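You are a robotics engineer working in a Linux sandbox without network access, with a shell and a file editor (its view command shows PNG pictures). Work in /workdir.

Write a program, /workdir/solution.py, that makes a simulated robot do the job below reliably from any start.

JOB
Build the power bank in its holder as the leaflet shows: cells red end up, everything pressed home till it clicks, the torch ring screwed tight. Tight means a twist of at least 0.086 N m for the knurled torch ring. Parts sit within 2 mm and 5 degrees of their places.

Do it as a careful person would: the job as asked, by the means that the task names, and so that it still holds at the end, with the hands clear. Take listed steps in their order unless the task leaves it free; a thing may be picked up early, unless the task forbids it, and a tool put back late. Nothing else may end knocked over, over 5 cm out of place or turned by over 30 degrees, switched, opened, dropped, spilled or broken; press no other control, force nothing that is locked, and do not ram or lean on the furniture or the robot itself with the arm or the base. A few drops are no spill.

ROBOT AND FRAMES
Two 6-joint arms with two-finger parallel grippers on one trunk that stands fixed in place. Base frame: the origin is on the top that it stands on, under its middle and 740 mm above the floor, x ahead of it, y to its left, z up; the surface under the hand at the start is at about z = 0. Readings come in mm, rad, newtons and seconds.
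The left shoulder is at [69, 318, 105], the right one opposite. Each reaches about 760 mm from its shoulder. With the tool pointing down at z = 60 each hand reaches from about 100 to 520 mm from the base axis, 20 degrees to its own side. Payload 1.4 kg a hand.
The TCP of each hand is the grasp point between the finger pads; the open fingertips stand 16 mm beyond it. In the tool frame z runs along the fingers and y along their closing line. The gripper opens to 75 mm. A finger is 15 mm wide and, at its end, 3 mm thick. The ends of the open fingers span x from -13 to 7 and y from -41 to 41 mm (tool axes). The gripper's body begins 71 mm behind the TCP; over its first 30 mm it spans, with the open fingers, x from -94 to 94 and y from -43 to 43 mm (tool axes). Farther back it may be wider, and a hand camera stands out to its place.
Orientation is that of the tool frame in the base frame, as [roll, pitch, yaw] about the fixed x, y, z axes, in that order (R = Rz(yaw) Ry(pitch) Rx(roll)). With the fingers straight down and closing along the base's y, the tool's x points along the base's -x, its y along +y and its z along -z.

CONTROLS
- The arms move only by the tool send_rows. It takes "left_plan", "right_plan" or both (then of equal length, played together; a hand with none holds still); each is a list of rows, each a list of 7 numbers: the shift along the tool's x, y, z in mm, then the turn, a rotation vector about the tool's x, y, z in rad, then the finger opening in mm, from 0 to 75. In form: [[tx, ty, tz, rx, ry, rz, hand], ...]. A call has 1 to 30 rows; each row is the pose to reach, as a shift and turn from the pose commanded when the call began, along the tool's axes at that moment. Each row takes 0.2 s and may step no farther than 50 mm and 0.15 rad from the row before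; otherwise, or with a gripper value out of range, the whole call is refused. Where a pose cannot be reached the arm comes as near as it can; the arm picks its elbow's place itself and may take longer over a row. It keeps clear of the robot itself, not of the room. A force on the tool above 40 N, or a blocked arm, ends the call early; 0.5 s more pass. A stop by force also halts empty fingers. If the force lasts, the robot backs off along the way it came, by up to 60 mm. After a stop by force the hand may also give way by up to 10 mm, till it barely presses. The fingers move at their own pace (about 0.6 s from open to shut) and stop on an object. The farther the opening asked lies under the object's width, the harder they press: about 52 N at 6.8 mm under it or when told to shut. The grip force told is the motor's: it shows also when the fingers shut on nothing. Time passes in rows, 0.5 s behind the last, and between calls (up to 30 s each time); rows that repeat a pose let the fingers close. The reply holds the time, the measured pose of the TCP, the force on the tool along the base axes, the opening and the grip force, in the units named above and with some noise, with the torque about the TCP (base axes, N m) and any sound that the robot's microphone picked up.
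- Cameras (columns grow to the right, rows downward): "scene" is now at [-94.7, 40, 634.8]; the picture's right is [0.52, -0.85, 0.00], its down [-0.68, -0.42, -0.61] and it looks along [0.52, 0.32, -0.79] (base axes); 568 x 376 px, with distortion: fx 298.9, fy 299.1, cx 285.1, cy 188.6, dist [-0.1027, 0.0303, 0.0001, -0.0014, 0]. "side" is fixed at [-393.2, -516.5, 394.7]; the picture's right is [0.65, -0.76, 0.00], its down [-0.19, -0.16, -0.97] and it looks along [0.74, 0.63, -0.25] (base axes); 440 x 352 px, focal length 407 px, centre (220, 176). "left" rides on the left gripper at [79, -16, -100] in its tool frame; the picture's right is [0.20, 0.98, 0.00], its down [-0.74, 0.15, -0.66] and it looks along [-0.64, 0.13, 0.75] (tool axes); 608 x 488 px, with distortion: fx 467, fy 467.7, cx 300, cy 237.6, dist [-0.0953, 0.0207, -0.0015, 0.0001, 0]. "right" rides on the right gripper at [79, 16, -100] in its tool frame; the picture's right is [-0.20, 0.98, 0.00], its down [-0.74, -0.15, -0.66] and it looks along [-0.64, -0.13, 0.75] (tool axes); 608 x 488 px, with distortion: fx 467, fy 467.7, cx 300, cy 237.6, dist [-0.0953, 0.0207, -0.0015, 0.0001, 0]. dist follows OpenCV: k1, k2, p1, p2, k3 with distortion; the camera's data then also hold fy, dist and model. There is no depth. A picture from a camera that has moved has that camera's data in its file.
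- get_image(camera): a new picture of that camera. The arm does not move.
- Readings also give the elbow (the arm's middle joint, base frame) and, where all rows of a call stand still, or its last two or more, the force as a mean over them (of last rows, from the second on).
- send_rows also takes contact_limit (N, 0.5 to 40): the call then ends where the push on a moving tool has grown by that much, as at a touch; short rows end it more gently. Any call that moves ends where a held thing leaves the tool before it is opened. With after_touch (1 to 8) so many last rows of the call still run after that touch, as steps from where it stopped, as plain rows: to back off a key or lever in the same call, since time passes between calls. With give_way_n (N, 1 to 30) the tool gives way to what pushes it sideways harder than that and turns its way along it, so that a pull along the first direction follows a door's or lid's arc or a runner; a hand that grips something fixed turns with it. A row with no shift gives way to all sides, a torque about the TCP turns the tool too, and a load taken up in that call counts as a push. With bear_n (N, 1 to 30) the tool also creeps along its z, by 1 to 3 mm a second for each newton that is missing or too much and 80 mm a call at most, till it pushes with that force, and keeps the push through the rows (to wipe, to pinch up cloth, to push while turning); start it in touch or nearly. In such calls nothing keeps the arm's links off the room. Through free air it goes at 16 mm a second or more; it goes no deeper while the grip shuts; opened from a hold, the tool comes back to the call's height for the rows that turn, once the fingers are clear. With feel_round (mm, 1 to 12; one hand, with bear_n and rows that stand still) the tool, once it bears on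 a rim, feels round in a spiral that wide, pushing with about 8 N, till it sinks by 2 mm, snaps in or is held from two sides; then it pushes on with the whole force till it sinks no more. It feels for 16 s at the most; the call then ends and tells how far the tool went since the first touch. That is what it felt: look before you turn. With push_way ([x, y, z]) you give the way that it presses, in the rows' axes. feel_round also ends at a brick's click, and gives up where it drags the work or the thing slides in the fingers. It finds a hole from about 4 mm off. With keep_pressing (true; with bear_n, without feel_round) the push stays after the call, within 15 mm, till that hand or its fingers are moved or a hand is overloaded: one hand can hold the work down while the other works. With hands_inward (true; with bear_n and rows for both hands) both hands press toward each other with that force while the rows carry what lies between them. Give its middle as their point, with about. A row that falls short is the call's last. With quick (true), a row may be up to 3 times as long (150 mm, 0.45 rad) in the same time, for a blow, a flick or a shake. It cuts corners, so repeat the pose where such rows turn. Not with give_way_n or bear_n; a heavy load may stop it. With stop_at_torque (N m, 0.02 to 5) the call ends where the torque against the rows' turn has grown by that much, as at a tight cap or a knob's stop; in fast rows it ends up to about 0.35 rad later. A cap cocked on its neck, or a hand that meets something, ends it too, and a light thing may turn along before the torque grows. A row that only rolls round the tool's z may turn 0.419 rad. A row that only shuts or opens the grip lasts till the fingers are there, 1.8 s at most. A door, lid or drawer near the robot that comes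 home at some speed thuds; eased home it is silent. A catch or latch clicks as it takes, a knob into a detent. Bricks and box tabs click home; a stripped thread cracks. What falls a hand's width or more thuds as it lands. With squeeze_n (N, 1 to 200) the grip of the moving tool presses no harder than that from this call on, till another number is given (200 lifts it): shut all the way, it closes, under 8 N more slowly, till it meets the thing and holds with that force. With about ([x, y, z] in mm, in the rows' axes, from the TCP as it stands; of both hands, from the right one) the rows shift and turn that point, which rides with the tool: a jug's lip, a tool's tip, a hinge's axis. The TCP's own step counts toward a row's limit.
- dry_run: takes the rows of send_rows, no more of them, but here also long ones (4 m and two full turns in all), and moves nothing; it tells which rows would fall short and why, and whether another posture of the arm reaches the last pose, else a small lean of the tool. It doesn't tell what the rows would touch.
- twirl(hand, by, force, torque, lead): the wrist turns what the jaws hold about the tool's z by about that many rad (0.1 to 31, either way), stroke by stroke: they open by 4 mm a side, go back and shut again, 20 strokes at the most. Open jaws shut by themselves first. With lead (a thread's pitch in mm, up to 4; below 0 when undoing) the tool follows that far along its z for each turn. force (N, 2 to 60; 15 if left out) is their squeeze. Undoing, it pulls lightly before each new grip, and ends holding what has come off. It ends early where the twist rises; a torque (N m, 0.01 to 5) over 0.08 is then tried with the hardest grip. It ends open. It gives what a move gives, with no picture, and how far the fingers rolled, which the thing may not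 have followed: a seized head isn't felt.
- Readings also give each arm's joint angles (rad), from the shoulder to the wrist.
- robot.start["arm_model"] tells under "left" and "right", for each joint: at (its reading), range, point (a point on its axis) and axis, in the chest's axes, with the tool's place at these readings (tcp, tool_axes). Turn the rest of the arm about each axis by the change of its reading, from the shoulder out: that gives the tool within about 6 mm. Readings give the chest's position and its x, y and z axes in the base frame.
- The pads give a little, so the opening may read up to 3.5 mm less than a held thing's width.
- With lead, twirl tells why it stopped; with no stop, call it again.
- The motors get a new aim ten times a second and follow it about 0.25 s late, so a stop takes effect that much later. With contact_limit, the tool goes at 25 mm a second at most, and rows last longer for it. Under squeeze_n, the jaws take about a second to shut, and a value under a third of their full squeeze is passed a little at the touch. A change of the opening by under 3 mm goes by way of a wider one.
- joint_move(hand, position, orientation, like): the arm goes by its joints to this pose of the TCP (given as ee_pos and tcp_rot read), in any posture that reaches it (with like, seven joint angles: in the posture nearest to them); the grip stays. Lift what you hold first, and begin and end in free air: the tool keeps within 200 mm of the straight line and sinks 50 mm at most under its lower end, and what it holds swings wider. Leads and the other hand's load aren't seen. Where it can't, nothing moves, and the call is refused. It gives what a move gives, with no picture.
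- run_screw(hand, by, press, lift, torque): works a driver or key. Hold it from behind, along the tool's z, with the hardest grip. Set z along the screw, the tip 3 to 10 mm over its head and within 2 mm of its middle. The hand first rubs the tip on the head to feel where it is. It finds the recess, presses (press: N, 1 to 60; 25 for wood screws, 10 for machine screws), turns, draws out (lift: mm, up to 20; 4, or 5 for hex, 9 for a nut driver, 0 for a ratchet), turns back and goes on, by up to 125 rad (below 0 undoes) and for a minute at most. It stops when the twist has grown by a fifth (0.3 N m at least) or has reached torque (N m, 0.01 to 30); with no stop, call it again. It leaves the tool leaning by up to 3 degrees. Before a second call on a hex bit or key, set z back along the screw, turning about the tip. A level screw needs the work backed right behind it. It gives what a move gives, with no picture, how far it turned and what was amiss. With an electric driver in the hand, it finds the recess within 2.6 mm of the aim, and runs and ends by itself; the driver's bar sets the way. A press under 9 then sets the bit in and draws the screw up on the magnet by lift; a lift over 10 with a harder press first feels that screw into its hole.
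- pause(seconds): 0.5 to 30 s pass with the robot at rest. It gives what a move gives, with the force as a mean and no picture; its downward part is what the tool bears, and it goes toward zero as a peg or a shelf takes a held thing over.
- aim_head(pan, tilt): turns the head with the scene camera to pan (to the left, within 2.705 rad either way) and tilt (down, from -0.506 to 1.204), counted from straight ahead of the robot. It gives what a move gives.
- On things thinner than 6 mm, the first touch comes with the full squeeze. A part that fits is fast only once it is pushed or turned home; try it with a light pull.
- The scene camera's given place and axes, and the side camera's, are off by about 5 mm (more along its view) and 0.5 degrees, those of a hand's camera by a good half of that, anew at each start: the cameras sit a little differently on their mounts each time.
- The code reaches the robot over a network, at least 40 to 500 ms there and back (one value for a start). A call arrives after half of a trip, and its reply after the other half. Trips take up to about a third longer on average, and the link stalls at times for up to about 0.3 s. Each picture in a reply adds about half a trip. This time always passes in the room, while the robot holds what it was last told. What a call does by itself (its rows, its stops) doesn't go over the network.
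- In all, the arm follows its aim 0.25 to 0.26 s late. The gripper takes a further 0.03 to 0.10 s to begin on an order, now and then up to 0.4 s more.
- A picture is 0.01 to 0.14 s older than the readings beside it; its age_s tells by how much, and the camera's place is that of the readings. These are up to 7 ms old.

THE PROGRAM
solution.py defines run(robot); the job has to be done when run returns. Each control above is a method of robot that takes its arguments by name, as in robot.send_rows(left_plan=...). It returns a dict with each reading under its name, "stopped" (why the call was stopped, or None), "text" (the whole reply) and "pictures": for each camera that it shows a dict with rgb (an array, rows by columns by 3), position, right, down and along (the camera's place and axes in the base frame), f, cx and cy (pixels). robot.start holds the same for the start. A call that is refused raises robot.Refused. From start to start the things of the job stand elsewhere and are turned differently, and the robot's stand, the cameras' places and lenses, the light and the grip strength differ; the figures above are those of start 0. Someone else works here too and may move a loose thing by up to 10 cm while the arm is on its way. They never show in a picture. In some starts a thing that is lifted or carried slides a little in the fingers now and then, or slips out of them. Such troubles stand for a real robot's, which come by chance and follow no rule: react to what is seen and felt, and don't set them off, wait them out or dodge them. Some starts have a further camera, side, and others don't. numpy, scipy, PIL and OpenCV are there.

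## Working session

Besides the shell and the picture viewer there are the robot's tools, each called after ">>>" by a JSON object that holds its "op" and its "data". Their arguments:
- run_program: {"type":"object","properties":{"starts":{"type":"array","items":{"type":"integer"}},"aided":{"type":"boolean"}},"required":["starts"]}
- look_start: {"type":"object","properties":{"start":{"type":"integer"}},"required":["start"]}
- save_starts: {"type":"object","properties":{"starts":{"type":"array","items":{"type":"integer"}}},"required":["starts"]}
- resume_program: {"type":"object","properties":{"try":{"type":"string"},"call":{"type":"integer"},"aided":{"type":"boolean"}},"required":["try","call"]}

Start 0 reads:
clock: 0.0
left_ee_pos: [189.6, 630.4, 112.2]
left_tcp_rot: [3.128, 0.002, -3.135]
left_ft_force: [-1.1, -0.4, -0.2]
left_wrist_torque: [0.01, -0.02, 0.01]
left_grip_width: 74.6
left_finger_force: 0.0
left_joint angles: [-1.086, 0.382, 0.0, 1.419, 1.328, 1.576, -1.079]
left_elbow: [116.4, 403.0, 349.6]
right_ee_pos: [398.7, -294.7, 120.8]
right_tcp_rot: [3.129, -0.019, 3.136]
right_ft_force: [0.1, 0.2, 0.3]
right_wrist_torque: [0.03, 0.0, 0.0]
right_grip_width: 75.1
right_finger_force: 0.0
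right_joint angles: [0.009, 0.454, 0.0, 1.286, 1.421, 1.559, 0.014]
right_elbow: [197.6, -301.8, 344.2]
chest position: [0.2, 0.0, 104.9]
chest axes: [[1.0, 0.0, 0.0], [0.0, 1.0, 0.0], [0.0, 0.0, 1.0]]
head pan, tilt: [0.55, 0.918]
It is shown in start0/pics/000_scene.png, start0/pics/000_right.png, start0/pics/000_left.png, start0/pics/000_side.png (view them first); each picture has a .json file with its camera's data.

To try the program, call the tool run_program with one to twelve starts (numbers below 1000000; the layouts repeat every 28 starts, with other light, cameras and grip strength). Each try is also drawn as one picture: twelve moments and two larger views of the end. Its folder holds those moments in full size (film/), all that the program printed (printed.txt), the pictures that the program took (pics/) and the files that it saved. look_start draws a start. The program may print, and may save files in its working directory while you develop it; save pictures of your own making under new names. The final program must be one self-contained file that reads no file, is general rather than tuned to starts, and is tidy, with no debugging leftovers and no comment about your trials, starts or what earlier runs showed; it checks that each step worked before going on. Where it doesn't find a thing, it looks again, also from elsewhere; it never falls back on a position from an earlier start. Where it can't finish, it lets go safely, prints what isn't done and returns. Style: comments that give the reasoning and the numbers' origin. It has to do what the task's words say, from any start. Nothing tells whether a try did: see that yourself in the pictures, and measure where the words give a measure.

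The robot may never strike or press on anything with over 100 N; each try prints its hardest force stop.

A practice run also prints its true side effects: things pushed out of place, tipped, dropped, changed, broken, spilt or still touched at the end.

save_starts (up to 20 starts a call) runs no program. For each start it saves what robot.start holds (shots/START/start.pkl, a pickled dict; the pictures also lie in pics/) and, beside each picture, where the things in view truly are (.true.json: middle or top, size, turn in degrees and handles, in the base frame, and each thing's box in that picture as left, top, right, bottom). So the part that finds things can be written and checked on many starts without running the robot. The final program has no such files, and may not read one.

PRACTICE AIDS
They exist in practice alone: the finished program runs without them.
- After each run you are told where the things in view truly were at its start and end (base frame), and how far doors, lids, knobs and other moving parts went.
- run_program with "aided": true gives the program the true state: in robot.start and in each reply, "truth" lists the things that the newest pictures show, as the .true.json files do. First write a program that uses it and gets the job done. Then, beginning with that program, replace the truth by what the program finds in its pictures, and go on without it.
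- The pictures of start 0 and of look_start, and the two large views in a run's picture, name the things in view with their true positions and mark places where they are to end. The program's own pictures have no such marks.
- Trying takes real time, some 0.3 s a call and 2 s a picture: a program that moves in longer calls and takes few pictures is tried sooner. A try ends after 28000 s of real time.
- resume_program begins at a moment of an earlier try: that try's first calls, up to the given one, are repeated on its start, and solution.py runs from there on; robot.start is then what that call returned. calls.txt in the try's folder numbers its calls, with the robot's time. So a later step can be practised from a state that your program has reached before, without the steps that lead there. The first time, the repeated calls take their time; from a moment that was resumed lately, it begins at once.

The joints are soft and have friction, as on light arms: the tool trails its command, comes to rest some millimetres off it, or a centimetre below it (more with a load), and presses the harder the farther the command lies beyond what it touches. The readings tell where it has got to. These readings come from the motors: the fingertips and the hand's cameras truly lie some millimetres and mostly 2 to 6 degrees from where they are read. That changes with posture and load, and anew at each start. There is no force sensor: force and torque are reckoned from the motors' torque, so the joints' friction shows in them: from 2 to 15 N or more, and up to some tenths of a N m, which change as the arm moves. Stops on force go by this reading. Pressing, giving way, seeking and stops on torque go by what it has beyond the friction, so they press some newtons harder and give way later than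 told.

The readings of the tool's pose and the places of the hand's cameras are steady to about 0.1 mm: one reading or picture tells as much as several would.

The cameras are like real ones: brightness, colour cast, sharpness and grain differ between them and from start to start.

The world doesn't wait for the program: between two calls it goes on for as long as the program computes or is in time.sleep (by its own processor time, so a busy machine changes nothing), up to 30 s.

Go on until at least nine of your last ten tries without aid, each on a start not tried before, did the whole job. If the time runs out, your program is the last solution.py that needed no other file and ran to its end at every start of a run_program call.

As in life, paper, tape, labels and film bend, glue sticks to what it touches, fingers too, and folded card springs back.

```bash
cd /workdir; ls -laR . | head -50; cat start0/pics/*.json; nproc; free -g; python3 -c "import cv2, scipy, numpy; print(cv2.__version__, scipy.__version__, numpy.__version__)"
```

```text
.:
total 16
drwxr-xr-x  4 agent agent 4096 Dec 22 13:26 .
drwxr-xr-x 22 root  root  4096 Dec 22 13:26 ..
drwxr-xr-x  2 agent agent 4096 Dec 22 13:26 pics
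drwxr-xr-x  3 agent agent 4096 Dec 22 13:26 start0

./pics:
total 8
drwxr-xr-x 2 agent agent 4096 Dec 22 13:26 .
drwxr-xr-x 4 agent agent 4096 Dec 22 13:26 ..

./start0:
total 12
drwxr-xr-x 3 agent agent 4096 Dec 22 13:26 .
drwxr-xr-x 4 agent agent 4096 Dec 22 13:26 ..
drwxr-xr-x 2 agent agent 4096 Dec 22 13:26 pics

./start0/pics:
total 1144
drwxr-xr-x 2 agent agent   4096 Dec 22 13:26 .
drwxr-xr-x 3 agent agent   4096 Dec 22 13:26 ..
-rw-r--r-- 1 agent agent    273 Jan  1  1970 000_left.json
-rw-r--r-- 1 agent agent 306098 Jan  1  1970 000_left.png
-rw-r--r-- 1 agent agent    276 Jan  1  1970 000_right.json
-rw-r--r-- 1 agent agent 301851 Jan  1  1970 000_right.png
-rw-r--r-- 1 agent agent    272 Jan  1  1970 000_scene.json
-rw-r--r-- 1 agent agent 301318 Jan  1  1970 000_scene.png
-rw-r--r-- 1 agent agent    197 Jan  1  1970 000_side.json
-rw-r--r-- 1 agent agent 232567 Jan  1  1970 000_side.png
{"position": [110.9, 612.9, 212.0], "right": [-0.2084, 0.978, 0.0131], "down": [0.7372, 0.1482, 0.6592], "along": [0.6428, 0.1471, -0.7519], "f": 467.0, "cx": 300.0, "cy": 237.6, "fy": 467.7, "dist": [-0.0953, 0.0207, -0.0015, 0.0001, 0], "model": "radial", "age_s": 0.092}{"position": [321.1, -278.6, 222.2], "right": [0.2098, 0.9777, 0.0068], "down": [0.7505, -0.1655, 0.6398], "along": [0.6268, -0.1291, -0.7685], "f": 467.0, "cx": 300.0, "cy": 237.6, "fy": 467.7, "dist": [-0.0953, 0.0207, -0.0015, 0.0001, 0], "model": "radial", "age_s": 0.088}{"position": [-94.7, 40.0, 634.8], "right": [0.5226, -0.8526, 0.0], "down": [-0.6778, -0.4154, -0.6067], "along": [0.5173, 0.317, -0.7949], "f": 298.9, "cx": 285.1, "cy": 188.6, "fy": 299.1, "dist": [-0.1027, 0.0303, 0.0001, -0.0014, 0], "model": "radial", "age_s": 0.069}{"position": [-393.2, -516.5, 394.7], "right": [0.6465, -0.7629, 0.0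], "down": [-0.1883, -0.1596, -0.9691], "along": [0.7393, 0.6265, -0.2468], "f": 407.4, "cx": 220.0, "cy": 176.0, "age_s": 0.081}2
               total        used        free      shared  buff/cache   available
Mem:               3           0           3           0           0           3
Swap:              0           0           0
4.12.0 1.16.1 2.3.5
```

View /workdir/start0/pics/000_scene.png

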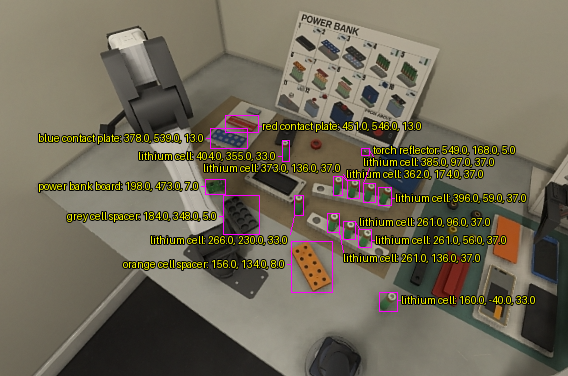

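View /workdir/start0/pics/000_right.png

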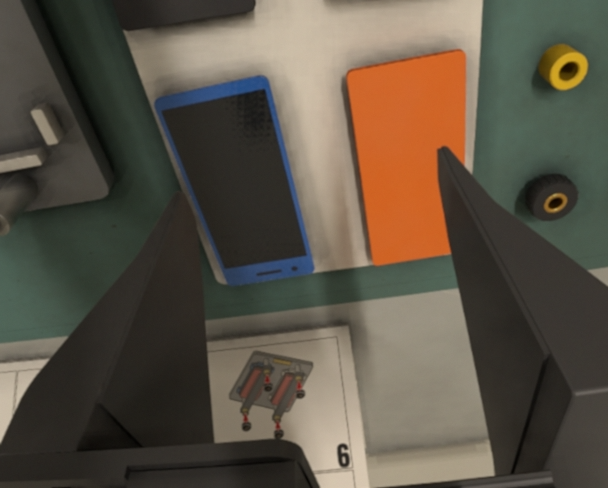

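View /workdir/start0/pics/000_left.png

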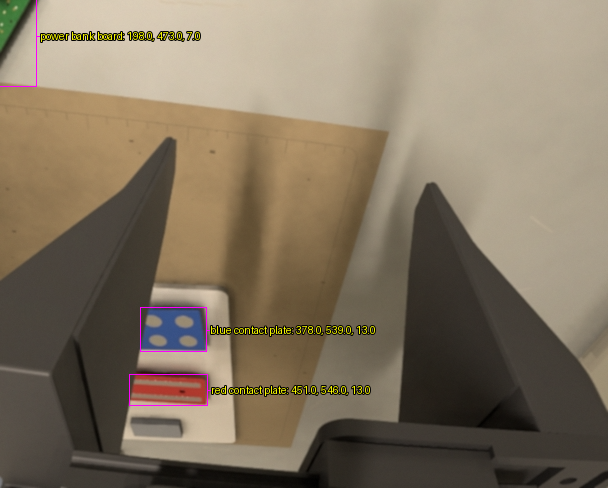

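View /workdir/start0/pics/000_side.png

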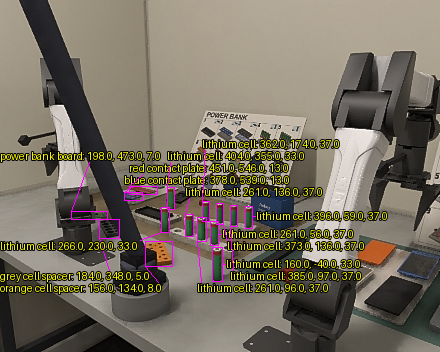

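>>> {"op": "save_starts", "data": {"starts": [0,1,2,3,4,5,6,7,8,9,10,11,12,13,14,15,16,17,18,19]}}

```text
shots/0: start.pkl, pics/000_scene.true.json, pics/000_right.true.json, pics/000_left.true.json, pics/000_side.true.json
shots/1: start.pkl, pics/000_scene.true.json, pics/000_right.true.json, pics/000_left.true.json, pics/000_side.true.json
shots/2: start.pkl, pics/000_scene.true.json, pics/000_right.true.json, pics/000_left.true.json, pics/000_side.true.json
shots/3: start.pkl, pics/000_scene.true.json, pics/000_right.true.json, pics/000_left.true.json, pics/000_side.true.json
shots/4: start.pkl, pics/000_scene.true.json, pics/000_right.true.json, pics/000_left.true.json, pics/000_side.true.json
shots/5: start.pkl, pics/000_scene.true.json, pics/000_right.true.json, pics/000_left.true.json, pics/000_side.true.json
shots/6: start.pkl, pics/000_scene.true.json, pics/000_right.true.json, pics/000_left.true.json, pics/000_side.true.json
shots/7: start.pkl, pics/000_scene.true.json, pics/000_right.true.json, pics/000_left.true.json, pics/000_side.true.json
shots/8: start.pkl, pics/000_scene.true.json, pics/000_right.true.json, pics/000_left.true.json, pics/000_side.true.json
shots/9: start.pkl, pics/000_scene.true.json, pics/000_right.true.json, pics/000_left.true.json, pics/000_side.true.json
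shots/10: start.pkl, pics/000_scene.true.json, pics/000_right.true.json, pics/000_left.true.json, pics/000_side.true.json
shots/11: start.pkl, pics/000_scene.true.json, pics/000_right.true.json, pics/000_left.true.json, pics/000_side.true.json
shots/12: start.pkl, pics/000_scene.true.json, pics/000_right.true.json, pics/000_left.true.json, pics/000_side.true.json
shots/13: start.pkl, pics/000_scene.true.json, pics/000_right.true.json, pics/000_left.true.json, pics/000_side.true.json
shots/14: start.pkl, pics/000_scene.true.json, pics/000_right.true.json, pics/000_left.true.json, pics/000_side.true.json
shots/15: start.pkl, pics/000_scene.true.json, pics/000_right.true.json, pics/000_left.true.json, pics/000_side.true.json
shots/16: start.pkl, pics/000_scene.true.json, pics/000_right.true.json, pics/000_left.true.json, pics/000_side.true.json
shots/17: start.pkl, pics/000_scene.true.json, pics/000_right.true.json, pics/000_left.true.json, pics/000_side.true.json
shots/18: start.pkl, pics/000_scene.true.json, pics/000_right.true.json, pics/000_left.true.json, pics/000_side.true.json
shots/19: start.pkl, pics/000_scene.true.json, pics/000_right.true.json, pics/000_left.true.json, pics/000_side.true.json
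```

>>> {"op": "save_starts", "data": {"starts": [20,21,22,23,24,25,26,27]}}

```text
shots/20: start.pkl, pics/000_scene.true.json, pics/000_right.true.json, pics/000_left.true.json, pics/000_side.true.json
shots/21: start.pkl, pics/000_scene.true.json, pics/000_right.true.json, pics/000_left.true.json, pics/000_side.true.json
shots/22: start.pkl, pics/000_scene.true.json, pics/000_right.true.json, pics/000_left.true.json, pics/000_side.true.json
shots/23: start.pkl, pics/000_scene.true.json, pics/000_right.true.json, pics/000_left.true.json, pics/000_side.true.json
shots/24: start.pkl, pics/000_scene.true.json, pics/000_right.true.json, pics/000_left.true.json, pics/000_side.true.json
shots/25: start.pkl, pics/000_scene.true.json, pics/000_right.true.json, pics/000_left.true.json, pics/000_side.true.json
shots/26: start.pkl, pics/000_scene.true.json, pics/000_right.true.json, pics/000_left.true.json, pics/000_side.true.json
shots/27: start.pkl, pics/000_scene.true.json, pics/000_right.true.json, pics/000_left.true.json, pics/000_side.true.json
```

```bash
cd /workdir; ls shots/0 shots/0/pics; cat shots/0/pics/000_scene.true.json; echo; python3 -c "
import pickle
s=pickle.load(open('shots/0/start.pkl','rb'))
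for k,v in s.items():
    if k=='pictures':
        for c,p in v.items(): print(c,{a:(b if a!='rgb' else b.shape) for a,b in p.items()})
    else: print(k,v)
"
```

```text
shots/0:
pics
start.pkl

shots/0/pics:
000_left.json
000_left.png
000_left.true.json
000_right.json
000_right.png
000_right.true.json
000_scene.json
000_scene.png
000_scene.true.json
000_side.json
000_side.png
000_side.true.json
{"time_s": 0.0, "things": [{"name": "blue contact plate", "centre": [378.0, 539.0, 13.0], "size": [107.0, 44.0, 2.0], "yaw": -83.0, "tilt": 0, "foot_top_z": [12.0, 14.0], "box": [210, 128, 247, 148]}, {"name": "red contact plate", "centre": [451.0, 546.0, 13.0], "size": [100.0, 38.0, 2.0], "yaw": -87.0, "tilt": 0, "foot_top_z": [12.0, 14.0], "box": [225, 115, 258, 132]}, {"name": "torch reflector", "centre": [549.0, 168.0, 5.0], "size": [20.0, 20.0, 10.0], "yaw": 77.0, "tilt": 0, "foot_top_z": [0.0, 10.0], "box": [361, 148, 369, 155]}, {"name": "grey cell spacer", "centre": [184.0, 348.0, 5.0], "size": [107.0, 44.0, 10.0], "yaw": -113.0, "tilt": 0, "foot_top_z": [0.0, 10.0], "box": [223, 195, 259, 234]}, {"name": "lithium cell", "centre": [266.0, 230.0, 33.0], "size": [18.0, 18.0, 65.0], "yaw": 7.0, "tilt": 0, "foot_top_z": [0.0, 65.0], "box": [294, 195, 303, 215]}, {"name": "lithium cell", "centre": [261.0, 136.0, 37.0], "size": [18.0, 18.0, 65.0], "yaw": -43.0, "tilt": 0, "foot_top_z": [4.0, 69.0], "box": [327, 213, 339, 232]}, {"name": "lithium cell", "centre": [261.0, 96.0, 37.0], "size": [18.0, 18.0, 65.0], "yaw": 4.0, "tilt": 0, "foot_top_z": [4.0, 69.0], "box": [343, 221, 355, 239]}, {"name": "lithium cell", "centre": [261.0, 56.0, 37.0], "size": [18.0, 18.0, 65.0], "yaw": 51.0, "tilt": 0, "foot_top_z": [4.0, 69.0], "box": [358, 229, 371, 247]}, {"name": "lithium cell",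 "centre": [160.0, -40.0, 33.0], "size": [18.0, 18.0, 65.0], "yaw": -10.0, "tilt": 0, "foot_top_z": [0.0, 65.0], "box": [379, 292, 397, 311]}, {"name": "lithium cell", "centre": [404.0, 355.0, 33.0], "size": [18.0, 18.0, 65.0], "yaw": 62.0, "tilt": 0, "foot_top_z": [0.0, 65.0], "box": [282, 140, 289, 161]}, {"name": "lithium cell", "centre": [362.0, 174.0, 37.0], "size": [18.0, 18.0, 65.0], "yaw": 68.0, "tilt": 0, "foot_top_z": [4.0, 69.0], "box": [333, 176, 342, 195]}, {"name": "lithium cell", "centre": [373.0, 136.0, 37.0], "size": [18.0, 18.0, 65.0], "yaw": 115.0, "tilt": 0, "foot_top_z": [4.0, 69.0], "box": [347, 180, 359, 198]}, {"name": "lithium cell", "centre": [385.0, 97.0, 37.0], "size": [18.0, 18.0, 65.0], "yaw": 162.0, "tilt": 0, "foot_top_z": [4.0, 69.0], "box": [363, 183, 375, 202]}, {"name": "lithium cell", "centre": [396.0, 59.0, 37.0], "size": [18.0, 18.0, 65.0], "yaw": -151.0, "tilt": 0, "foot_top_z": [4.0, 69.0], "box": [378, 187, 391, 205]}, {"name": "orange cell spacer", "centre": [156.0, 134.0, 8.0], "size": [107.0, 44.0, 15.0], "yaw": 58.0, "tilt": 0, "foot_top_z": [0.0, 15.0], "box": [291, 241, 332, 292]}, {"name": "power bank board", "centre": [198.0, 473.0, 7.0], "size": [98.0, 36.0, 14.0], "yaw": 143.0, "tilt": 0, "foot_top_z": [0.0, 15.0], "box": [205, 179, 225, 194]}]}
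stopped None
text clock: 0.0
left_ee_pos: [189.6, 630.4, 112.2]
left_tcp_rot: [3.128, 0.002, -3.135]
left_ft_force: [-1.1, -0.4, -0.2]
left_wrist_torque: [0.01, -0.02, 0.01]
left_grip_width: 74.6
left_finger_force: 0.0
left_joint angles: [-1.086, 0.382, 0.0, 1.419, 1.328, 1.576, -1.079]
left_elbow: [116.4, 403.0, 349.6]
right_ee_pos: [398.7, -294.7, 120.8]
right_tcp_rot: [3.129, -0.019, 3.136]
right_ft_force: [0.1, 0.2, 0.3]
right_wrist_torque: [0.03, 0.0, 0.0]
right_grip_width: 75.1
right_finger_force: 0.0
right_joint angles: [0.009, 0.454, 0.0, 1.286, 1.421, 1.559, 0.014]
right_elbow: [197.6, -301.8, 344.2]
chest position: [0.2, 0.0, 104.9]
chest axes: [[1.0, 0.0, 0.0], [0.0, 1.0, 0.0], [0.0, 0.0, 1.0]]
head pan, tilt: [0.55, 0.918]
clock 0.0
left_ee_pos [189.6, 630.4, 112.2]
left_tcp_rot [3.128, 0.002, -3.135]
left_ft_force [-1.1, -0.4, -0.2]
left_wrist_torque [0.01, -0.02, 0.01]
left_grip_width 74.6
left_finger_force 0.0
left_joint angles [-1.086, 0.382, 0.0, 1.419, 1.328, 1.576, -1.079]
left_elbow [116.4, 403.0, 349.6]
right_ee_pos [398.7, -294.7, 120.8]
right_tcp_rot [3.129, -0.019, 3.136]
right_ft_force [0.1, 0.2, 0.3]
right_wrist_torque [0.03, 0.0, 0.0]
right_grip_width 75.1
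right_finger_force 0.0
right_joint angles [0.009, 0.454, 0.0, 1.286, 1.421, 1.559, 0.014]
right_elbow [197.6, -301.8, 344.2]
chest position [0.2, 0.0, 104.9]
chest axes [[1.0, 0.0, 0.0], [0.0, 1.0, 0.0], [0.0, 0.0, 1.0]]
head pan, tilt [0.55, 0.918]
scene {'position': array([-94.7,  40. , 634.8]), 'right': array([ 0.5226, -0.8526,  0.    ]), 'down': array([-0.6778, -0.4154, -0.6067]), 'along': array([ 0.5173,  0.317 , -0.7949]), 'f': 298.9, 'cx': 285.1, 'cy': 188.6, 'fy': 299.1, 'dist': array([-1.027e-01,  3.030e-02,  1.000e-04, -1.400e-03,  0.000e+00]), 'model': 'radial', 'age_s': 0.069, 'rgb': (376, 568, 3)}
right {'position': array([ 321.1, -278.6,  222.2]), 'right': array([0.2098, 0.9777, 0.0068]), 'down': array([ 0.7505, -0.1655,  0.6398]), 'along': array([ 0.6268, -0.1291, -0.7685]), 'f': 467.0, 'cx': 300.0, 'cy': 237.6, 'fy': 467.7, 'dist': array([-0.0953,  0.0207, -0.0015,  0.0001,  0.    ]), 'model': 'radial', 'age_s': 0.088, 'rgb': (488, 608, 3)}
left {'position': array([110.9, 612.9, 212. ]), 'right': array([-0.2084,  0.978 ,  0.0131]), 'down': array([0.7372, 0.1482, 0.6592]), 'along': array([ 0.6428,  0.1471, -0.7519]), 'f': 467.0, 'cx': 300.0, 'cy': 237.6, 'fy': 467.7, 'dist': array([-0.0953,  0.0207, -0.0015,  0.0001,  0.    ]), 'model': 'radial', 'age_s': 0.092, 'rgb': (488, 608, 3)}
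side {'position': array([-393.2, -516.5,  394.7]), 'right': array([ 0.6465, -0.7629,  0.    ]), 'down': array([-0.1883, -0.1596, -0.9691]), 'along': array([ 0.7393,  0.6265, -0.2468]), 'f': 407.4, 'cx': 220.0, 'cy': 176.0, 'age_s': 0.081, 'rgb': (352, 440, 3)}
arm_model {'left': {'at': [-1.08472, 0.38153, 0.0, 1.41895, 1.3282, 1.57568, -1.07826], 'range': [[-2.58309, 3.01942], [-1.53589, 2.05949], [0.0, 0.0], [0.03491, 3.05433], [-1.53589, 1.53589], [0.03491, 3.10669], [-2.05949, 2.05949]], 'point': [[60.0, 300.0, -40.9], [69.4, 317.7, 0.0], [69.4, 317.7, 0.0], [115.3, 404.6, 245.1], [233.1, 627.6, 247.7], [252.0, 663.4, 174.2], [233.6, 628.9, 138.4]], 'axis': [[0.0, 0.0, -1.0], [-0.8842, 0.4671, 0.0], [0.0, 0.0, 0.0], [-0.8842, 0.4671, 0.0], [-0.8842, 0.4671, 0.0], [0.4671, 0.8841, 0.0129], [-0.0017, -0.0137, 0.9999]], 'slides': [False, False, False, False, False, False, False], 'tcp': [189.8, 630.4, 7.3], 'tool_axes': [[-1.0, -0.0064, -0.0018], [-0.0065, 0.9999, 0.0136], [0.0017, 0.0137, -0.9999]]}, 'right': {'at': [0.00803, 0.45396, 0.0, 1.28613, 1.42087, 1.5591, 0.01414], 'range': [[-2.58309, 3.01942], [-1.53589, 2.05949], [0.0, 0.0], [0.03491, 3.05433], [-1.53589, 1.53589], [0.03491, 3.10669], [-2.05949, 2.05949]], 'point': [[60.0, -300.0, -40.9], [80.0, -299.8, 0.0], [80.0, -299.8, 0.0], [195.8, -298.9, 237.3], [447.4, -296.8, 255.2], [485.4, -296.6, 180.4], [445.2, -296.5, 145.9]], 'axis': [[0.0, 0.0, 1.0], [-0.0081, 1.0, 0.0], [0.0, 0.0, 0.0], [-0.0081, 1.0, 0.0], [-0.0081, 1.0, 0.0], [-0.9998, -0.0081, 0.0193], [-0.0194, 0.0116, -0.9997]], 'slides': [False, False, False, False, False, False, False], 'tcp': [398.7, -294.7, 15.8], 'tool_axes': [[-0.9998, 0.006, 0.0195], [0.0063, 0.9999, 0.0115], [-0.0194, 0.0116, -0.9997]]}}
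```

```bash
cd /workdir; mkdir -p v; cat > dump.py <<'E'
import json,glob,pickle,sys
import numpy as np
for s in range(28):
    st=pickle.load(open(f'shots/{s}/start.pkl','rb'))
    seen={}
    for f in glob.glob(f'shots/{s}/pics/*.true.json'):
        for t in json.load(open(f))['things']:
            seen[(t['name'],tuple(t.get('centre',t.get('top',[]))))]=t
    print('==',s,st['left_ee_pos'],st['left_tcp_rot'],st['right_ee_pos'],st['right_tcp_rot'],st['head pan, tilt'],st['scene']['position'],st['scene']['rgb'].shape,st['scene']['f'],st['left']['rgb'].shape,st['left']['f'],'side' in st, st['chest position'])
    cells=[]
    for (n,c),t in sorted(seen.items()):
        if n=='lithium cell': cells.append((int(c[0]),int(c[1]),int(c[2]),t['tilt']))
        else: print('   ',n,c,t['size'],t['yaw'],t['tilt'],t['foot_top_z'],{k:v for k,v in t.items() if k not in('name','centre','size','yaw','tilt','foot_top_z','box')})
    print('    cells',len(cells),cells)
E
python3 dump.py | head -130
python3 -c "
import pickle,cv2
s=pickle.load(open('shots/0/start.pkl','rb'))
im=s['scene']['rgb'][:,:,::-1]
cv2.imwrite('v/a.png',cv2.resize(im[0:330,150:480],None,fx=4,fy=4,interpolation=cv2.INTER_CUBIC))
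"
```

```text
Traceback (most recent call last):
  File "/workdir/dump.py", line 9, in <module>
    print('==',s,st['left_ee_pos'],st['left_tcp_rot'],st['right_ee_pos'],st['right_tcp_rot'],st['head pan, tilt'],st['scene']['position'],st['scene']['rgb'].shape,st['scene']['f'],st['left']['rgb'].shape,st['left']['f'],'side' in st, st['chest position'])
                                                                                                                  ~~^^^^^^^^^
KeyError: 'scene'
Traceback (most recent call last):
  File "<string>", line 4, in <module>
    im=s['scene']['rgb'][:,:,::-1]
       ~^^^^^^^^^
KeyError: 'scene'
```

View /workdir/v/a.png

```text
The path /workdir/v/a.png does not exist. Please provide a valid path.
```

```bash
cd /workdir; sed -i "s/st\['scene'\]/st['pictures']['scene']/g; s/st\['left'\]/st['pictures']['left']/g; s/'side' in st/'side' in st['pictures']/" dump.py
python3 dump.py > dump.txt; head -130 dump.txt
python3 -c "
import pickle,cv2
s=pickle.load(open('shots/0/start.pkl','rb'))
im=s['pictures']['scene']['rgb'][:,:,::-1]
cv2.imwrite('v/a.png',cv2.resize(im[0:330,150:480],None,fx=4,fy=4,interpolation=cv2.INTER_CUBIC))
"
```

```text
== 0 [189.6, 630.4, 112.2] [3.128, 0.002, -3.135] [398.7, -294.7, 120.8] [3.129, -0.019, 3.136] [0.55, 0.918] [-94.7  40.  634.8] (376, 568, 3) 298.9 (488, 608, 3) 467.0 True [0.2, 0.0, 104.9]
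    blue contact plate (378.0, 539.0, 13.0) [107.0, 44.0, 2.0] -83.0 0 [12.0, 14.0] {}
    grey cell spacer (184.0, 348.0, 5.0) [107.0, 44.0, 10.0] -113.0 0 [0.0, 10.0] {}
    orange cell spacer (156.0, 134.0, 8.0) [107.0, 44.0, 15.0] 58.0 0 [0.0, 15.0] {}
    power bank board (198.0, 473.0, 7.0) [98.0, 36.0, 14.0] 143.0 0 [0.0, 15.0] {}
    red contact plate (451.0, 546.0, 13.0) [100.0, 38.0, 2.0] -87.0 0 [12.0, 14.0] {}
    torch reflector (549.0, 168.0, 5.0) [20.0, 20.0, 10.0] 77.0 0 [0.0, 10.0] {}
    cells 10 [(160, -40, 33, 0), (261, 56, 37, 0), (261, 96, 37, 0), (261, 136, 37, 0), (266, 230, 33, 0), (362, 174, 37, 0), (373, 136, 37, 0), (385, 97, 37, 0), (396, 59, 37, 0), (404, 355, 33, 0)]
== 1 [398.6, 294.8, 116.7] [-3.131, -0.007, -3.137] [397.5, -294.6, 121.7] [3.131, -0.025, 3.141] [-0.134, 0.963] [-86.8  -9.9 631.4] (376, 568, 3) 255.2 (488, 608, 3) 467.0 True [-0.1, -0.0, 105.0]
    blue contact plate (361.0, 130.0, 13.0) [107.0, 44.0, 2.0] -88.0 0 [12.0, 14.0] {}
    grey cell spacer (158.0, 170.0, 5.0) [107.0, 44.0, 10.0] -150.0 0 [0.0, 10.0] {}
    orange cell spacer (419.0, -235.0, 8.0) [107.0, 44.0, 15.0] -94.0 0 [0.0, 15.0] {}
    power bank board (192.0, 29.0, 7.0) [98.0, 36.0, 14.0] -39.0 0 [0.0, 15.0] {}
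    red contact plate (435.0, 130.0, 13.0) [100.0, 38.0, 2.0] -92.0 0 [12.0, 14.0] {}
    torch reflector (240.0, -418.0, 5.0) [20.0, 20.0, 10.0] 93.0 0 [0.0, 10.0] {}
    cells 10 [(178, -295, 37, 0), (183, -255, 37, 0), (187, -215, 37, 0), (192, -175, 37, 0), (255, -217, 37, 0), (261, -257, 37, 0), (267, -296, 37, 0), (273, -336, 37, 0), (345, -349, 33, 0), (367, -146, 33, 0)]
== 2 [398.9, 294.5, 121.3] [-3.131, -0.003, -3.14] [397.5, -295.1, 120.4] [3.129, -0.024, 3.138] [0.414, 0.846] [-86.1  32.4 640.5] (376, 568, 3) 290.6 (488, 608, 3) 467.0 True [0.1, -0.1, 104.9]
    blue contact plate (312.0, 569.0, 13.0) [107.0, 44.0, 2.0] -72.0 0 [12.0, 14.0] {}
    grey cell spacer (92.0, 533.0, 5.0) [107.0, 44.0, 10.0] -103.0 0 [0.0, 10.0] {}
    orange cell spacer (390.0, 343.0, 8.0) [107.0, 44.0, 15.0] -96.0 0 [0.0, 15.0] {}
    power bank board (193.0, 471.0, 7.0) [98.0, 36.0, 14.0] -4.0 0 [0.0, 15.0] {}
    red contact plate (384.0, 589.0, 13.0) [100.0, 38.0, 2.0] -76.0 0 [12.0, 14.0] {}
    torch reflector (209.0, -44.0, 5.0) [20.0, 20.0, 10.0] -111.0 0 [0.0, 10.0] {}
    cells 10 [(130, 193, 37, 0), (145, 156, 37, 0), (160, 119, 37, 0), (175, 81, 37, 0), (315, 143, 37, 0), (317, 103, 37, 0), (318, 63, 37, 0), (355, 10, 33, 0), (444, 117, 33, 0), (445, 313, 33, 0)]
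== 3 [397.9, 294.4, 125.4] [-3.129, -0.009, -3.14] [394.8, -294.2, 123.8] [3.127, -0.033, -3.141] [0.628, 1.052] [-104.9   40.   625.2] (376, 568, 3) 288.3 (488, 608, 3) 467.0 True [0.1, -0.0, 104.9]
    blue contact plate (361.0, 530.0, 13.0) [107.0, 44.0, 2.0] -88.0 0 [12.0, 14.0] {}
    grey cell spacer (201.0, 658.0, 5.0) [107.0, 44.0, 10.0] 93.0 0 [0.0, 10.0] {}
    orange cell spacer (430.0, 196.0, 8.0) [107.0, 44.0, 15.0] -75.0 0 [0.0, 15.0] {}
    power bank board (169.0, 434.0, 7.0) [98.0, 36.0, 14.0] -98.0 0 [0.0, 15.0] {}
    red contact plate (435.0, 530.0, 13.0) [100.0, 38.0, 2.0] -92.0 0 [12.0, 14.0] {}
    torch reflector (509.0, 237.0, 5.0) [20.0, 20.0, 10.0] -67.0 0 [0.0, 10.0] {}
    cells 10 [(189, 0, 33, 0), (212, 141, 37, 0), (223, 179, 37, 0), (227, 347, 33, 0), (234, 217, 37, 0), (245, 256, 37, 0), (308, 12, 37, 0), (311, 52, 37, 0), (314, 92, 37, 0), (367, 142, 33, 0)]
== 4 [394.0, 295.2, 123.9] [-3.131, -0.025, -3.138] [397.1, -294.7, 126.3] [3.129, -0.035, 3.14] [0.29, 1.016] [-92.4  20.2 627.7] (376, 568, 3) 259.7 (488, 608, 3) 467.0 True [0.0, -0.2, 104.8]
    blue contact plate (374.0, 534.0, 13.0) [107.0, 44.0, 2.0] -87.0 0 [12.0, 14.0] {}
    grey cell spacer (211.0, 442.0, 5.0) [107.0, 44.0, 10.0] -180.0 0 [0.0, 10.0] {}
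    orange cell spacer (436.0, 359.0, 8.0) [107.0, 44.0, 15.0] -108.0 0 [0.0, 15.0] {}
    power bank board (250.0, 533.0, 7.0) [98.0, 36.0, 14.0] 137.0 0 [0.0, 15.0] {}
    red contact plate (448.0, 535.0, 13.0) [100.0, 38.0, 2.0] -91.0 0 [12.0, 14.0] {}
    torch reflector (193.0, 231.0, 5.0) [20.0, 20.0, 10.0] 72.0 0 [0.0, 10.0] {}
    cells 10 [(160, -7, 33, 0), (210, 102, 33, 0), (271, 141, 37, 0), (271, 181, 37, 0), (271, 221, 37, 0), (330, 75, 37, 0), (330, 115, 37, 0), (380, 195, 33, 0), (393, 49, 33, 0), (443, 230, 33, 0)]
== 5 [188.9, 628.1, 100.5] [3.135, -0.004, -3.136] [398.2, -294.7, 121.1] [3.131, -0.023, 3.136] [0.45, 0.909] [-90.6  33.6 635.5] (376, 568, 3) 287.4 (488, 608, 3) 467.0 True [0.1, -0.0, 105.1]
    blue contact plate (362.0, 656.0, 13.0) [107.0, 44.0, 2.0] -90.0 0 [12.0, 14.0] {}
    grey cell spacer (154.0, 707.0, 5.0) [107.0, 44.0, 10.0] -63.0 0 [0.0, 10.0] {}
    orange cell spacer (413.0, 245.0, 8.0) [107.0, 44.0, 15.0] -86.0 0 [0.0, 15.0] {}
    power bank board (519.0, 718.0, 11.0) [98.0, 36.0, 14.0] 111.0 8 [-3.0, 24.0] {}
    red contact plate (436.0, 653.0, 13.0) [100.0, 38.0, 2.0] -94.0 0 [12.0, 14.0] {}
    torch reflector (406.0, 141.0, 5.0) [20.0, 20.0, 10.0] 126.0 0 [0.0, 10.0] {}
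    cells 10 [(123, 126, 33, 0), (146, 291, 33, 0), (213, 233, 33, 0), (264, 215, 37, 0), (265, 255, 37, 0), (329, 226, 37, 0), (333, 186, 37, 0), (337, 146, 37, 0), (411, 84, 33, 0), (424, 356, 33, 0)]
== 6 [398.1, 294.9, 115.5] [-3.131, -0.009, -3.138] [398.2, -295.6, 121.1] [3.133, -0.021, 3.138] [-0.091, 1.007] [-89.2  -6.4 628.2] (376, 568, 3) 316.3 (488, 608, 3) 467.0 True [-0.2, 0.1, 104.7]
    blue contact plate (348.0, 161.0, 13.0) [107.0, 44.0, 2.0] -106.0 0 [12.0, 14.0] {}
    grey cell spacer (228.0, -20.0, 5.0) [107.0, 44.0, 10.0] -115.0 0 [0.0, 10.0] {}
    orange cell spacer (403.0, -184.0, 8.0) [107.0, 44.0, 15.0] -92.0 0 [0.0, 15.0] {}
    power bank board (113.0, -13.0, 7.0) [98.0, 36.0, 14.0] -77.0 0 [0.0, 15.0] {}
    red contact plate (418.0, 139.0, 13.0) [100.0, 38.0, 2.0] -110.0 0 [12.0, 14.0] {}
    torch reflector (461.0, -176.0, 5.0) [20.0, 20.0, 10.0] -55.0 0 [0.0, 10.0] {}
    cells 10 [(167, -254, 33, 0), (241, -140, 33, 0), (266, -265, 37, 0), (269, -305, 37, 0), (272, -345, 37, 0), (330, -325, 37, 0), (330, -285, 37, 0), (330, -245, 37, 0), (374, -408, 33, 0), (504, -161, 33, 0)]
== 7 [398.7, 294.2, 110.3] [-3.126, 0.009, -3.138] [398.1, -294.6, 121.1] [3.128, -0.023, 3.142] [0.38, 0.991] [-93.   26.8 629.4] (376, 568, 3) 265.5 (488, 608, 3) 467.0 True [0.0, 0.0, 104.9]
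    blue contact plate (353.0, 572.0, 13.0) [107.0, 44.0, 2.0] -83.0 0 [12.0, 14.0] {}
    grey cell spacer (145.0, 509.0, 5.0) [107.0, 44.0, 10.0] 16.0 0 [0.0, 10.0] {}
    orange cell spacer (407.0, 149.0, 8.0) [107.0, 44.0, 15.0] -90.0 0 [0.0, 15.0] {}
    power bank board (384.0, 377.0, 7.0) [98.0, 36.0, 14.0] -90.0 0 [0.0, 15.0] {}
    red contact plate (426.0, 579.0, 13.0) [100.0, 38.0, 2.0] -87.0 0 [12.0, 14.0] {}
    torch reflector (376.0, -37.0, 5.0) [20.0, 20.0, 10.0] 169.0 0 [0.0, 10.0] {}
    cells 10 [(162, 218, 37, 0), (179, 182, 37, 0), (196, 146, 37, 0), (212, 109, 37, 0), (227, 12, 33, 0), (330, 35, 37, 0), (330, 75, 37, 0), (330, 115, 37, 0), (330, 195, 37, 0), (400, 257, 33, 0)]
== 8 [397.2, 294.3, 115.8] [-3.129, -0.009, -3.14] [398.1, -295.0, 120.8] [3.126, -0.025, -3.121] [0.445, 0.836] [-86.3  35.1 641.1] (376, 568, 3) 272.3 (488, 608, 3) 467.0 True [0.1, -0.1, 105.1]
    blue contact plate (361.0, 530.0, 13.0) [107.0, 44.0, 2.0] -88.0 0 [12.0, 14.0] {}
    grey cell spacer (187.0, 375.0, 5.0) [107.0, 44.0, 10.0] -83.0 0 [0.0, 10.0] {}
    orange cell spacer (421.0, 121.0, 8.0) [107.0, 44.0, 15.0] -120.0 0 [0.0, 15.0] {}
    power bank board (216.0, 515.0, 7.0) [98.0, 36.0, 14.0] 58.0 0 [0.0, 15.0] {}
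    red contact plate (435.0, 530.0, 13.0) [100.0, 38.0, 2.0] -92.0 0 [12.0, 14.0] {}
    torch reflector (351.0, -10.0, 5.0) [20.0, 20.0, 10.0] -121.0 0 [0.0, 10.0] {}
    cells 10 [(194, 209, 33, 0), (212, 14, 33, 0), (263, 234, 37, 0), (265, 194, 37, 0), (266, 154, 37, 0), (327, 99, 37, 0), (328, 139, 37, 0), (399, 295, 33, 0), (431, -24, 33, 0), (437, 221, 33, 0)]
== 9 [398.2, 295.0, 115.6] [-3.133, -0.009, -3.138] [398.1, -295.1, 120.6] [3.127, -0.023, -3.124] [0.611, 0.831] [-93.1  46.7 641.8] (376, 568, 3) 287.5 (488, 608, 3) 467.0 True [-0.0, 0.1, 104.8]
    blue contact plate (325.0, 554.0, 13.0) [107.0, 44.0, 2.0] -88.0 0 [12.0, 14.0] {}
    grey cell spacer (191.0, 391.0, 5.0) [107.0, 44.0, 10.0] -27.0 0 [0.0, 10.0] {}
    orange cell spacer (405.0, 120.0, 8.0) [107.0, 44.0, 15.0] 90.0 0 [0.0, 15.0] {}
    power bank board (506.0, 405.0, 7.0) [98.0, 36.0, 14.0] -108.0 0 [0.0, 15.0] {}
    red contact plate (399.0, 553.0, 13.0) [100.0, 38.0, 2.0] -92.0 0 [12.0, 14.0] {}
    torch reflector (399.0, 10.0, 5.0) [20.0, 20.0, 10.0] -39.0 0 [0.0, 10.0] {}
    cells 10 [(165, 118, 37, 0), (170, 158, 37, 0), (175, 197, 37, 0), (226, 300, 33, 0), (262, 14, 33, 0), (322, 197, 37, 0), (324, 117, 37, 0), (325, 77, 37, 0), (326, 37, 37, 0), (456, 167, 33, 0)]
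== 10 [397.6, 295.0, 114.7] [-3.131, -0.009, -3.136] [399.0, -294.8, 120.0] [3.129, -0.019, 3.14] [0.56, 0.953] [-96.8  39.6 632.3] (376, 568, 3) 303.6 (488, 608, 3) 467.0 True [-0.1, 0.1, 104.9]
    blue contact plate (329.0, 591.0, 13.0) [107.0, 44.0, 2.0] -91.0 0 [12.0, 14.0] {}
    grey cell spacer (210.0, 280.0, 5.0) [107.0, 44.0, 10.0] 105.0 0 [0.0, 10.0] {}
    orange cell spacer (431.0, 10.0, 8.0) [107.0, 44.0, 15.0] 41.0 0 [0.0, 15.0] {}
    power bank board (188.0, 563.0, 7.0) [98.0, 36.0, 14.0] -101.0 0 [0.0, 15.0] {}
    red contact plate (403.0, 587.0, 13.0) [100.0, 38.0, 2.0] -95.0 0 [12.0, 14.0] {}
    torch reflector (110.0, 202.0, 5.0) [20.0, 20.0, 10.0] -51.0 0 [0.0, 10.0] {}
    cells 10 [(162, 58, 33, 0), (177, 99, 33, 0), (255, 146, 37, 0), (256, 106, 37, 0), (257, 66, 37, 0), (307, 217, 33, 0), (319, 84, 37, 0), (321, 44, 37, 0), (323, 4, 37, 0), (414, 106, 33, 0)]
== 11 [399.2, 294.3, 105.9] [-3.128, -0.004, -3.14] [398.4, -295.1, 124.9] [3.131, -0.004, 3.138] [0.459, 1.119] [-103.2   28.   620.8] (376, 568, 3) 267.9 (488, 608, 3) 467.0 True [0.0, 0.0, 105.3]
    blue contact plate (361.0, 530.0, 13.0) [107.0, 44.0, 2.0] -88.0 0 [12.0, 14.0] {}
    grey cell spacer (179.0, 549.0, 5.0) [107.0, 44.0, 10.0] -155.0 0 [0.0, 10.0] {}
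    orange cell spacer (197.0, 315.0, 8.0) [107.0, 44.0, 15.0] 27.0 0 [0.0, 15.0] {}
    power bank board (505.0, 596.0, 11.0) [98.0, 36.0, 14.0] 84.0 6 [-2.0, 24.0] {}
    red contact plate (435.0, 530.0, 13.0) [100.0, 38.0, 2.0] -92.0 0 [12.0, 14.0] {}
    torch reflector (440.0, -20.0, 5.0) [20.0, 20.0, 10.0] 129.0 0 [0.0, 10.0] {}
    cells 10 [(99, 106, 33, 0), (173, 19, 33, 0), (260, 115, 37, 0), (260, 155, 37, 0), (260, 195, 37, 0), (314, 104, 37, 0), (316, 64, 37, 0), (390, 54, 33, 0), (394, 330, 33, 0), (409, 136, 33, 0)]
== 12 [397.5, 294.7, 115.8] [-3.131, -0.011, -3.14] [398.4, -294.6, 120.9] [3.131, -0.021, 3.136] [0.543, 0.88] [-92.4  40.9 638. ] (376, 568, 3) 267.2 (488, 608, 3) 467.0 True [0.2, -0.1, 105.0]
    blue contact plate (359.0, 596.0, 13.0) [107.0, 44.0, 2.0] -110.0 0 [12.0, 14.0] {}
    grey cell spacer (181.0, 390.0, 5.0) [107.0, 44.0, 10.0] -95.0 0 [0.0, 10.0] {}
    orange cell spacer (275.0, -16.0, 8.0) [107.0, 44.0, 15.0] -178.0 0 [0.0, 15.0] {}
    power bank board (540.0, 464.0, 7.0) [98.0, 36.0, 14.0] 89.0 0 [0.0, 15.0] {}
    red contact plate (428.0, 568.0, 13.0) [100.0, 38.0, 2.0] -114.0 0 [12.0, 14.0] {}
    torch reflector (201.0, 263.0, 5.0) [20.0, 20.0, 10.0] -50.0 0 [0.0, 10.0] {}
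    cells 10 [(130, 96, 33, 0), (218, 93, 37, 0), (230, 131, 37, 0), (241, 170, 37, 0), (253, 208, 37, 0), (388, 27, 37, 0), (388, 67, 37, 0), (389, 107, 37, 0), (406, 296, 33, 0), (498, 128, 33, 0)]
== 13 [398.7, 294.8, 114.4] [-3.129, -0.005, -3.138] [397.0, -294.5, 120.9] [3.129, -0.026, 3.137] [0.703, 1.038] [-107.3   44.7  626.1] (376, 568, 3) 286.1 (488, 608, 3) 467.0 True [0.0, 0.0, 104.9]
    blue contact plate (317.0, 662.0, 13.0) [107.0, 44.0, 2.0] -98.0 0 [12.0, 14.0] {}
    grey cell spacer (171.0, 622.0, 5.0) [107.0, 44.0, 10.0] -135.0 0 [0.0, 10.0] {}
    orange cell spacer (416.0, 185.0, 8.0) [107.0, 44.0, 15.0] 124.0 0 [0.0, 15.0] {}
    power bank board (166.0, 401.0, 7.0) [98.0, 36.0, 14.0] -33.0 0 [0.0, 15.0] {}
    red contact plate (390.0, 649.0, 13.0) [100.0, 38.0, 2.0] -102.0 0 [12.0, 14.0] {}
    torch reflector (139.0, 318.0, 5.0) [20.0, 20.0, 10.0] -35.0 0 [0.0, 10.0] {}
    cells 10 [(224, 145, 37, 0), (228, 185, 37, 0), (232, 225, 37, 0), (278, 345, 33, 0), (315, 213, 37, 0), (321, 173, 37, 0), (327, 133, 37, 0), (395, 490, 33, 0), (412, 338, 33, 0), (421, 82, 33, 0)]
== 14 [398.4, 294.0, 115.5] [-3.128, -0.005, -3.139] [399.3, -295.1, 120.8] [3.131, -0.018, 3.134] [0.651, 0.958] [-101.    45.   631.9] (376, 568, 3) 281.8 (488, 608, 3) 467.0 True [-0.0, -0.2, 105.2]
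    blue contact plate (293.0, 569.0, 13.0) [107.0, 44.0, 2.0] -82.0 0 [12.0, 14.0] {}
    grey cell spacer (174.0, 523.0, 5.0) [107.0, 44.0, 10.0] -127.0 0 [0.0, 10.0] {}
    orange cell spacer (619.0, 35.0, 8.0) [107.0, 44.0, 15.0] 95.0 0 [0.0, 15.0] {}
    power bank board (411.0, 290.0, 7.0) [98.0, 36.0, 14.0] -100.0 0 [0.0, 15.0] {}
    red contact plate (367.0, 576.0, 13.0) [100.0, 38.0, 2.0] -86.0 0 [12.0, 14.0] {}
    torch reflector (205.0, 258.0, 5.0) [20.0, 20.0, 10.0] -45.0 0 [0.0, 10.0] {}
    cells 10 [(75, 104, 33, 0), (263, 37, 37, 0), (268, 77, 37, 0), (272, 117, 37, 0), (277, 157, 37, 0), (333, 74, 37, 0), (337, 114, 37, 0), (394, 91, 33, 0), (416, 200, 33, 0), (467, -47, 33, 0)]
== 15 [187.9, 628.9, 111.8] [3.133, -0.007, -3.135] [398.4, -294.9, 120.4] [3.129, -0.021, -3.14] [0.7, 1.087] [-109.7   42.3  622.8] (376, 568, 3) 238.0 (488, 608, 3) 467.0 True [-0.1, -0.1, 105.1]
    blue contact plate (374.0, 591.0, 13.0) [107.0, 44.0, 2.0] -80.0 0 [12.0, 14.0] {}
    grey cell spacer (182.0, 700.0, 5.0) [107.0, 44.0, 10.0] -47.0 0 [0.0, 10.0] {}
    orange cell spacer (189.0, 457.0, 8.0) [107.0, 44.0, 15.0] -168.0 0 [0.0, 15.0] {}
    power bank board (521.0, 612.0, 16.0) [98.0, 36.0, 14.0] -80.0 0 [9.0, 23.0] {}
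    red contact plate (447.0, 601.0, 13.0) [100.0, 38.0, 2.0] -84.0 0 [12.0, 14.0] {}
    torch reflector (145.0, 340.0, 5.0) [20.0, 20.0, 10.0] 33.0 0 [0.0, 10.0] {}
    cells 10 [(147, 92, 33, 0), (276, 179, 37, 0), (278, 219, 37, 0), (281, 259, 37, 0), (283, 299, 37, 0), (350, 100, 37, 0), (352, 140, 37, 0), (353, 180, 37, 0), (406, 293, 33, 0), (448, 317, 33, 0)]
== 16 [397.5, 295.0, 115.4] [-3.131, -0.01, -3.136] [398.4, -294.7, 120.7] [3.13, -0.023, 3.138] [0.581, 0.97] [-98.6  40.3 631. ] (376, 568, 3) 280.4 (488, 608, 3) 467.0 True [0.0, -0.1, 105.1]
    blue contact plate (270.0, 548.0, 13.0) [107.0, 44.0, 2.0] -73.0 0 [12.0, 14.0] {}
```

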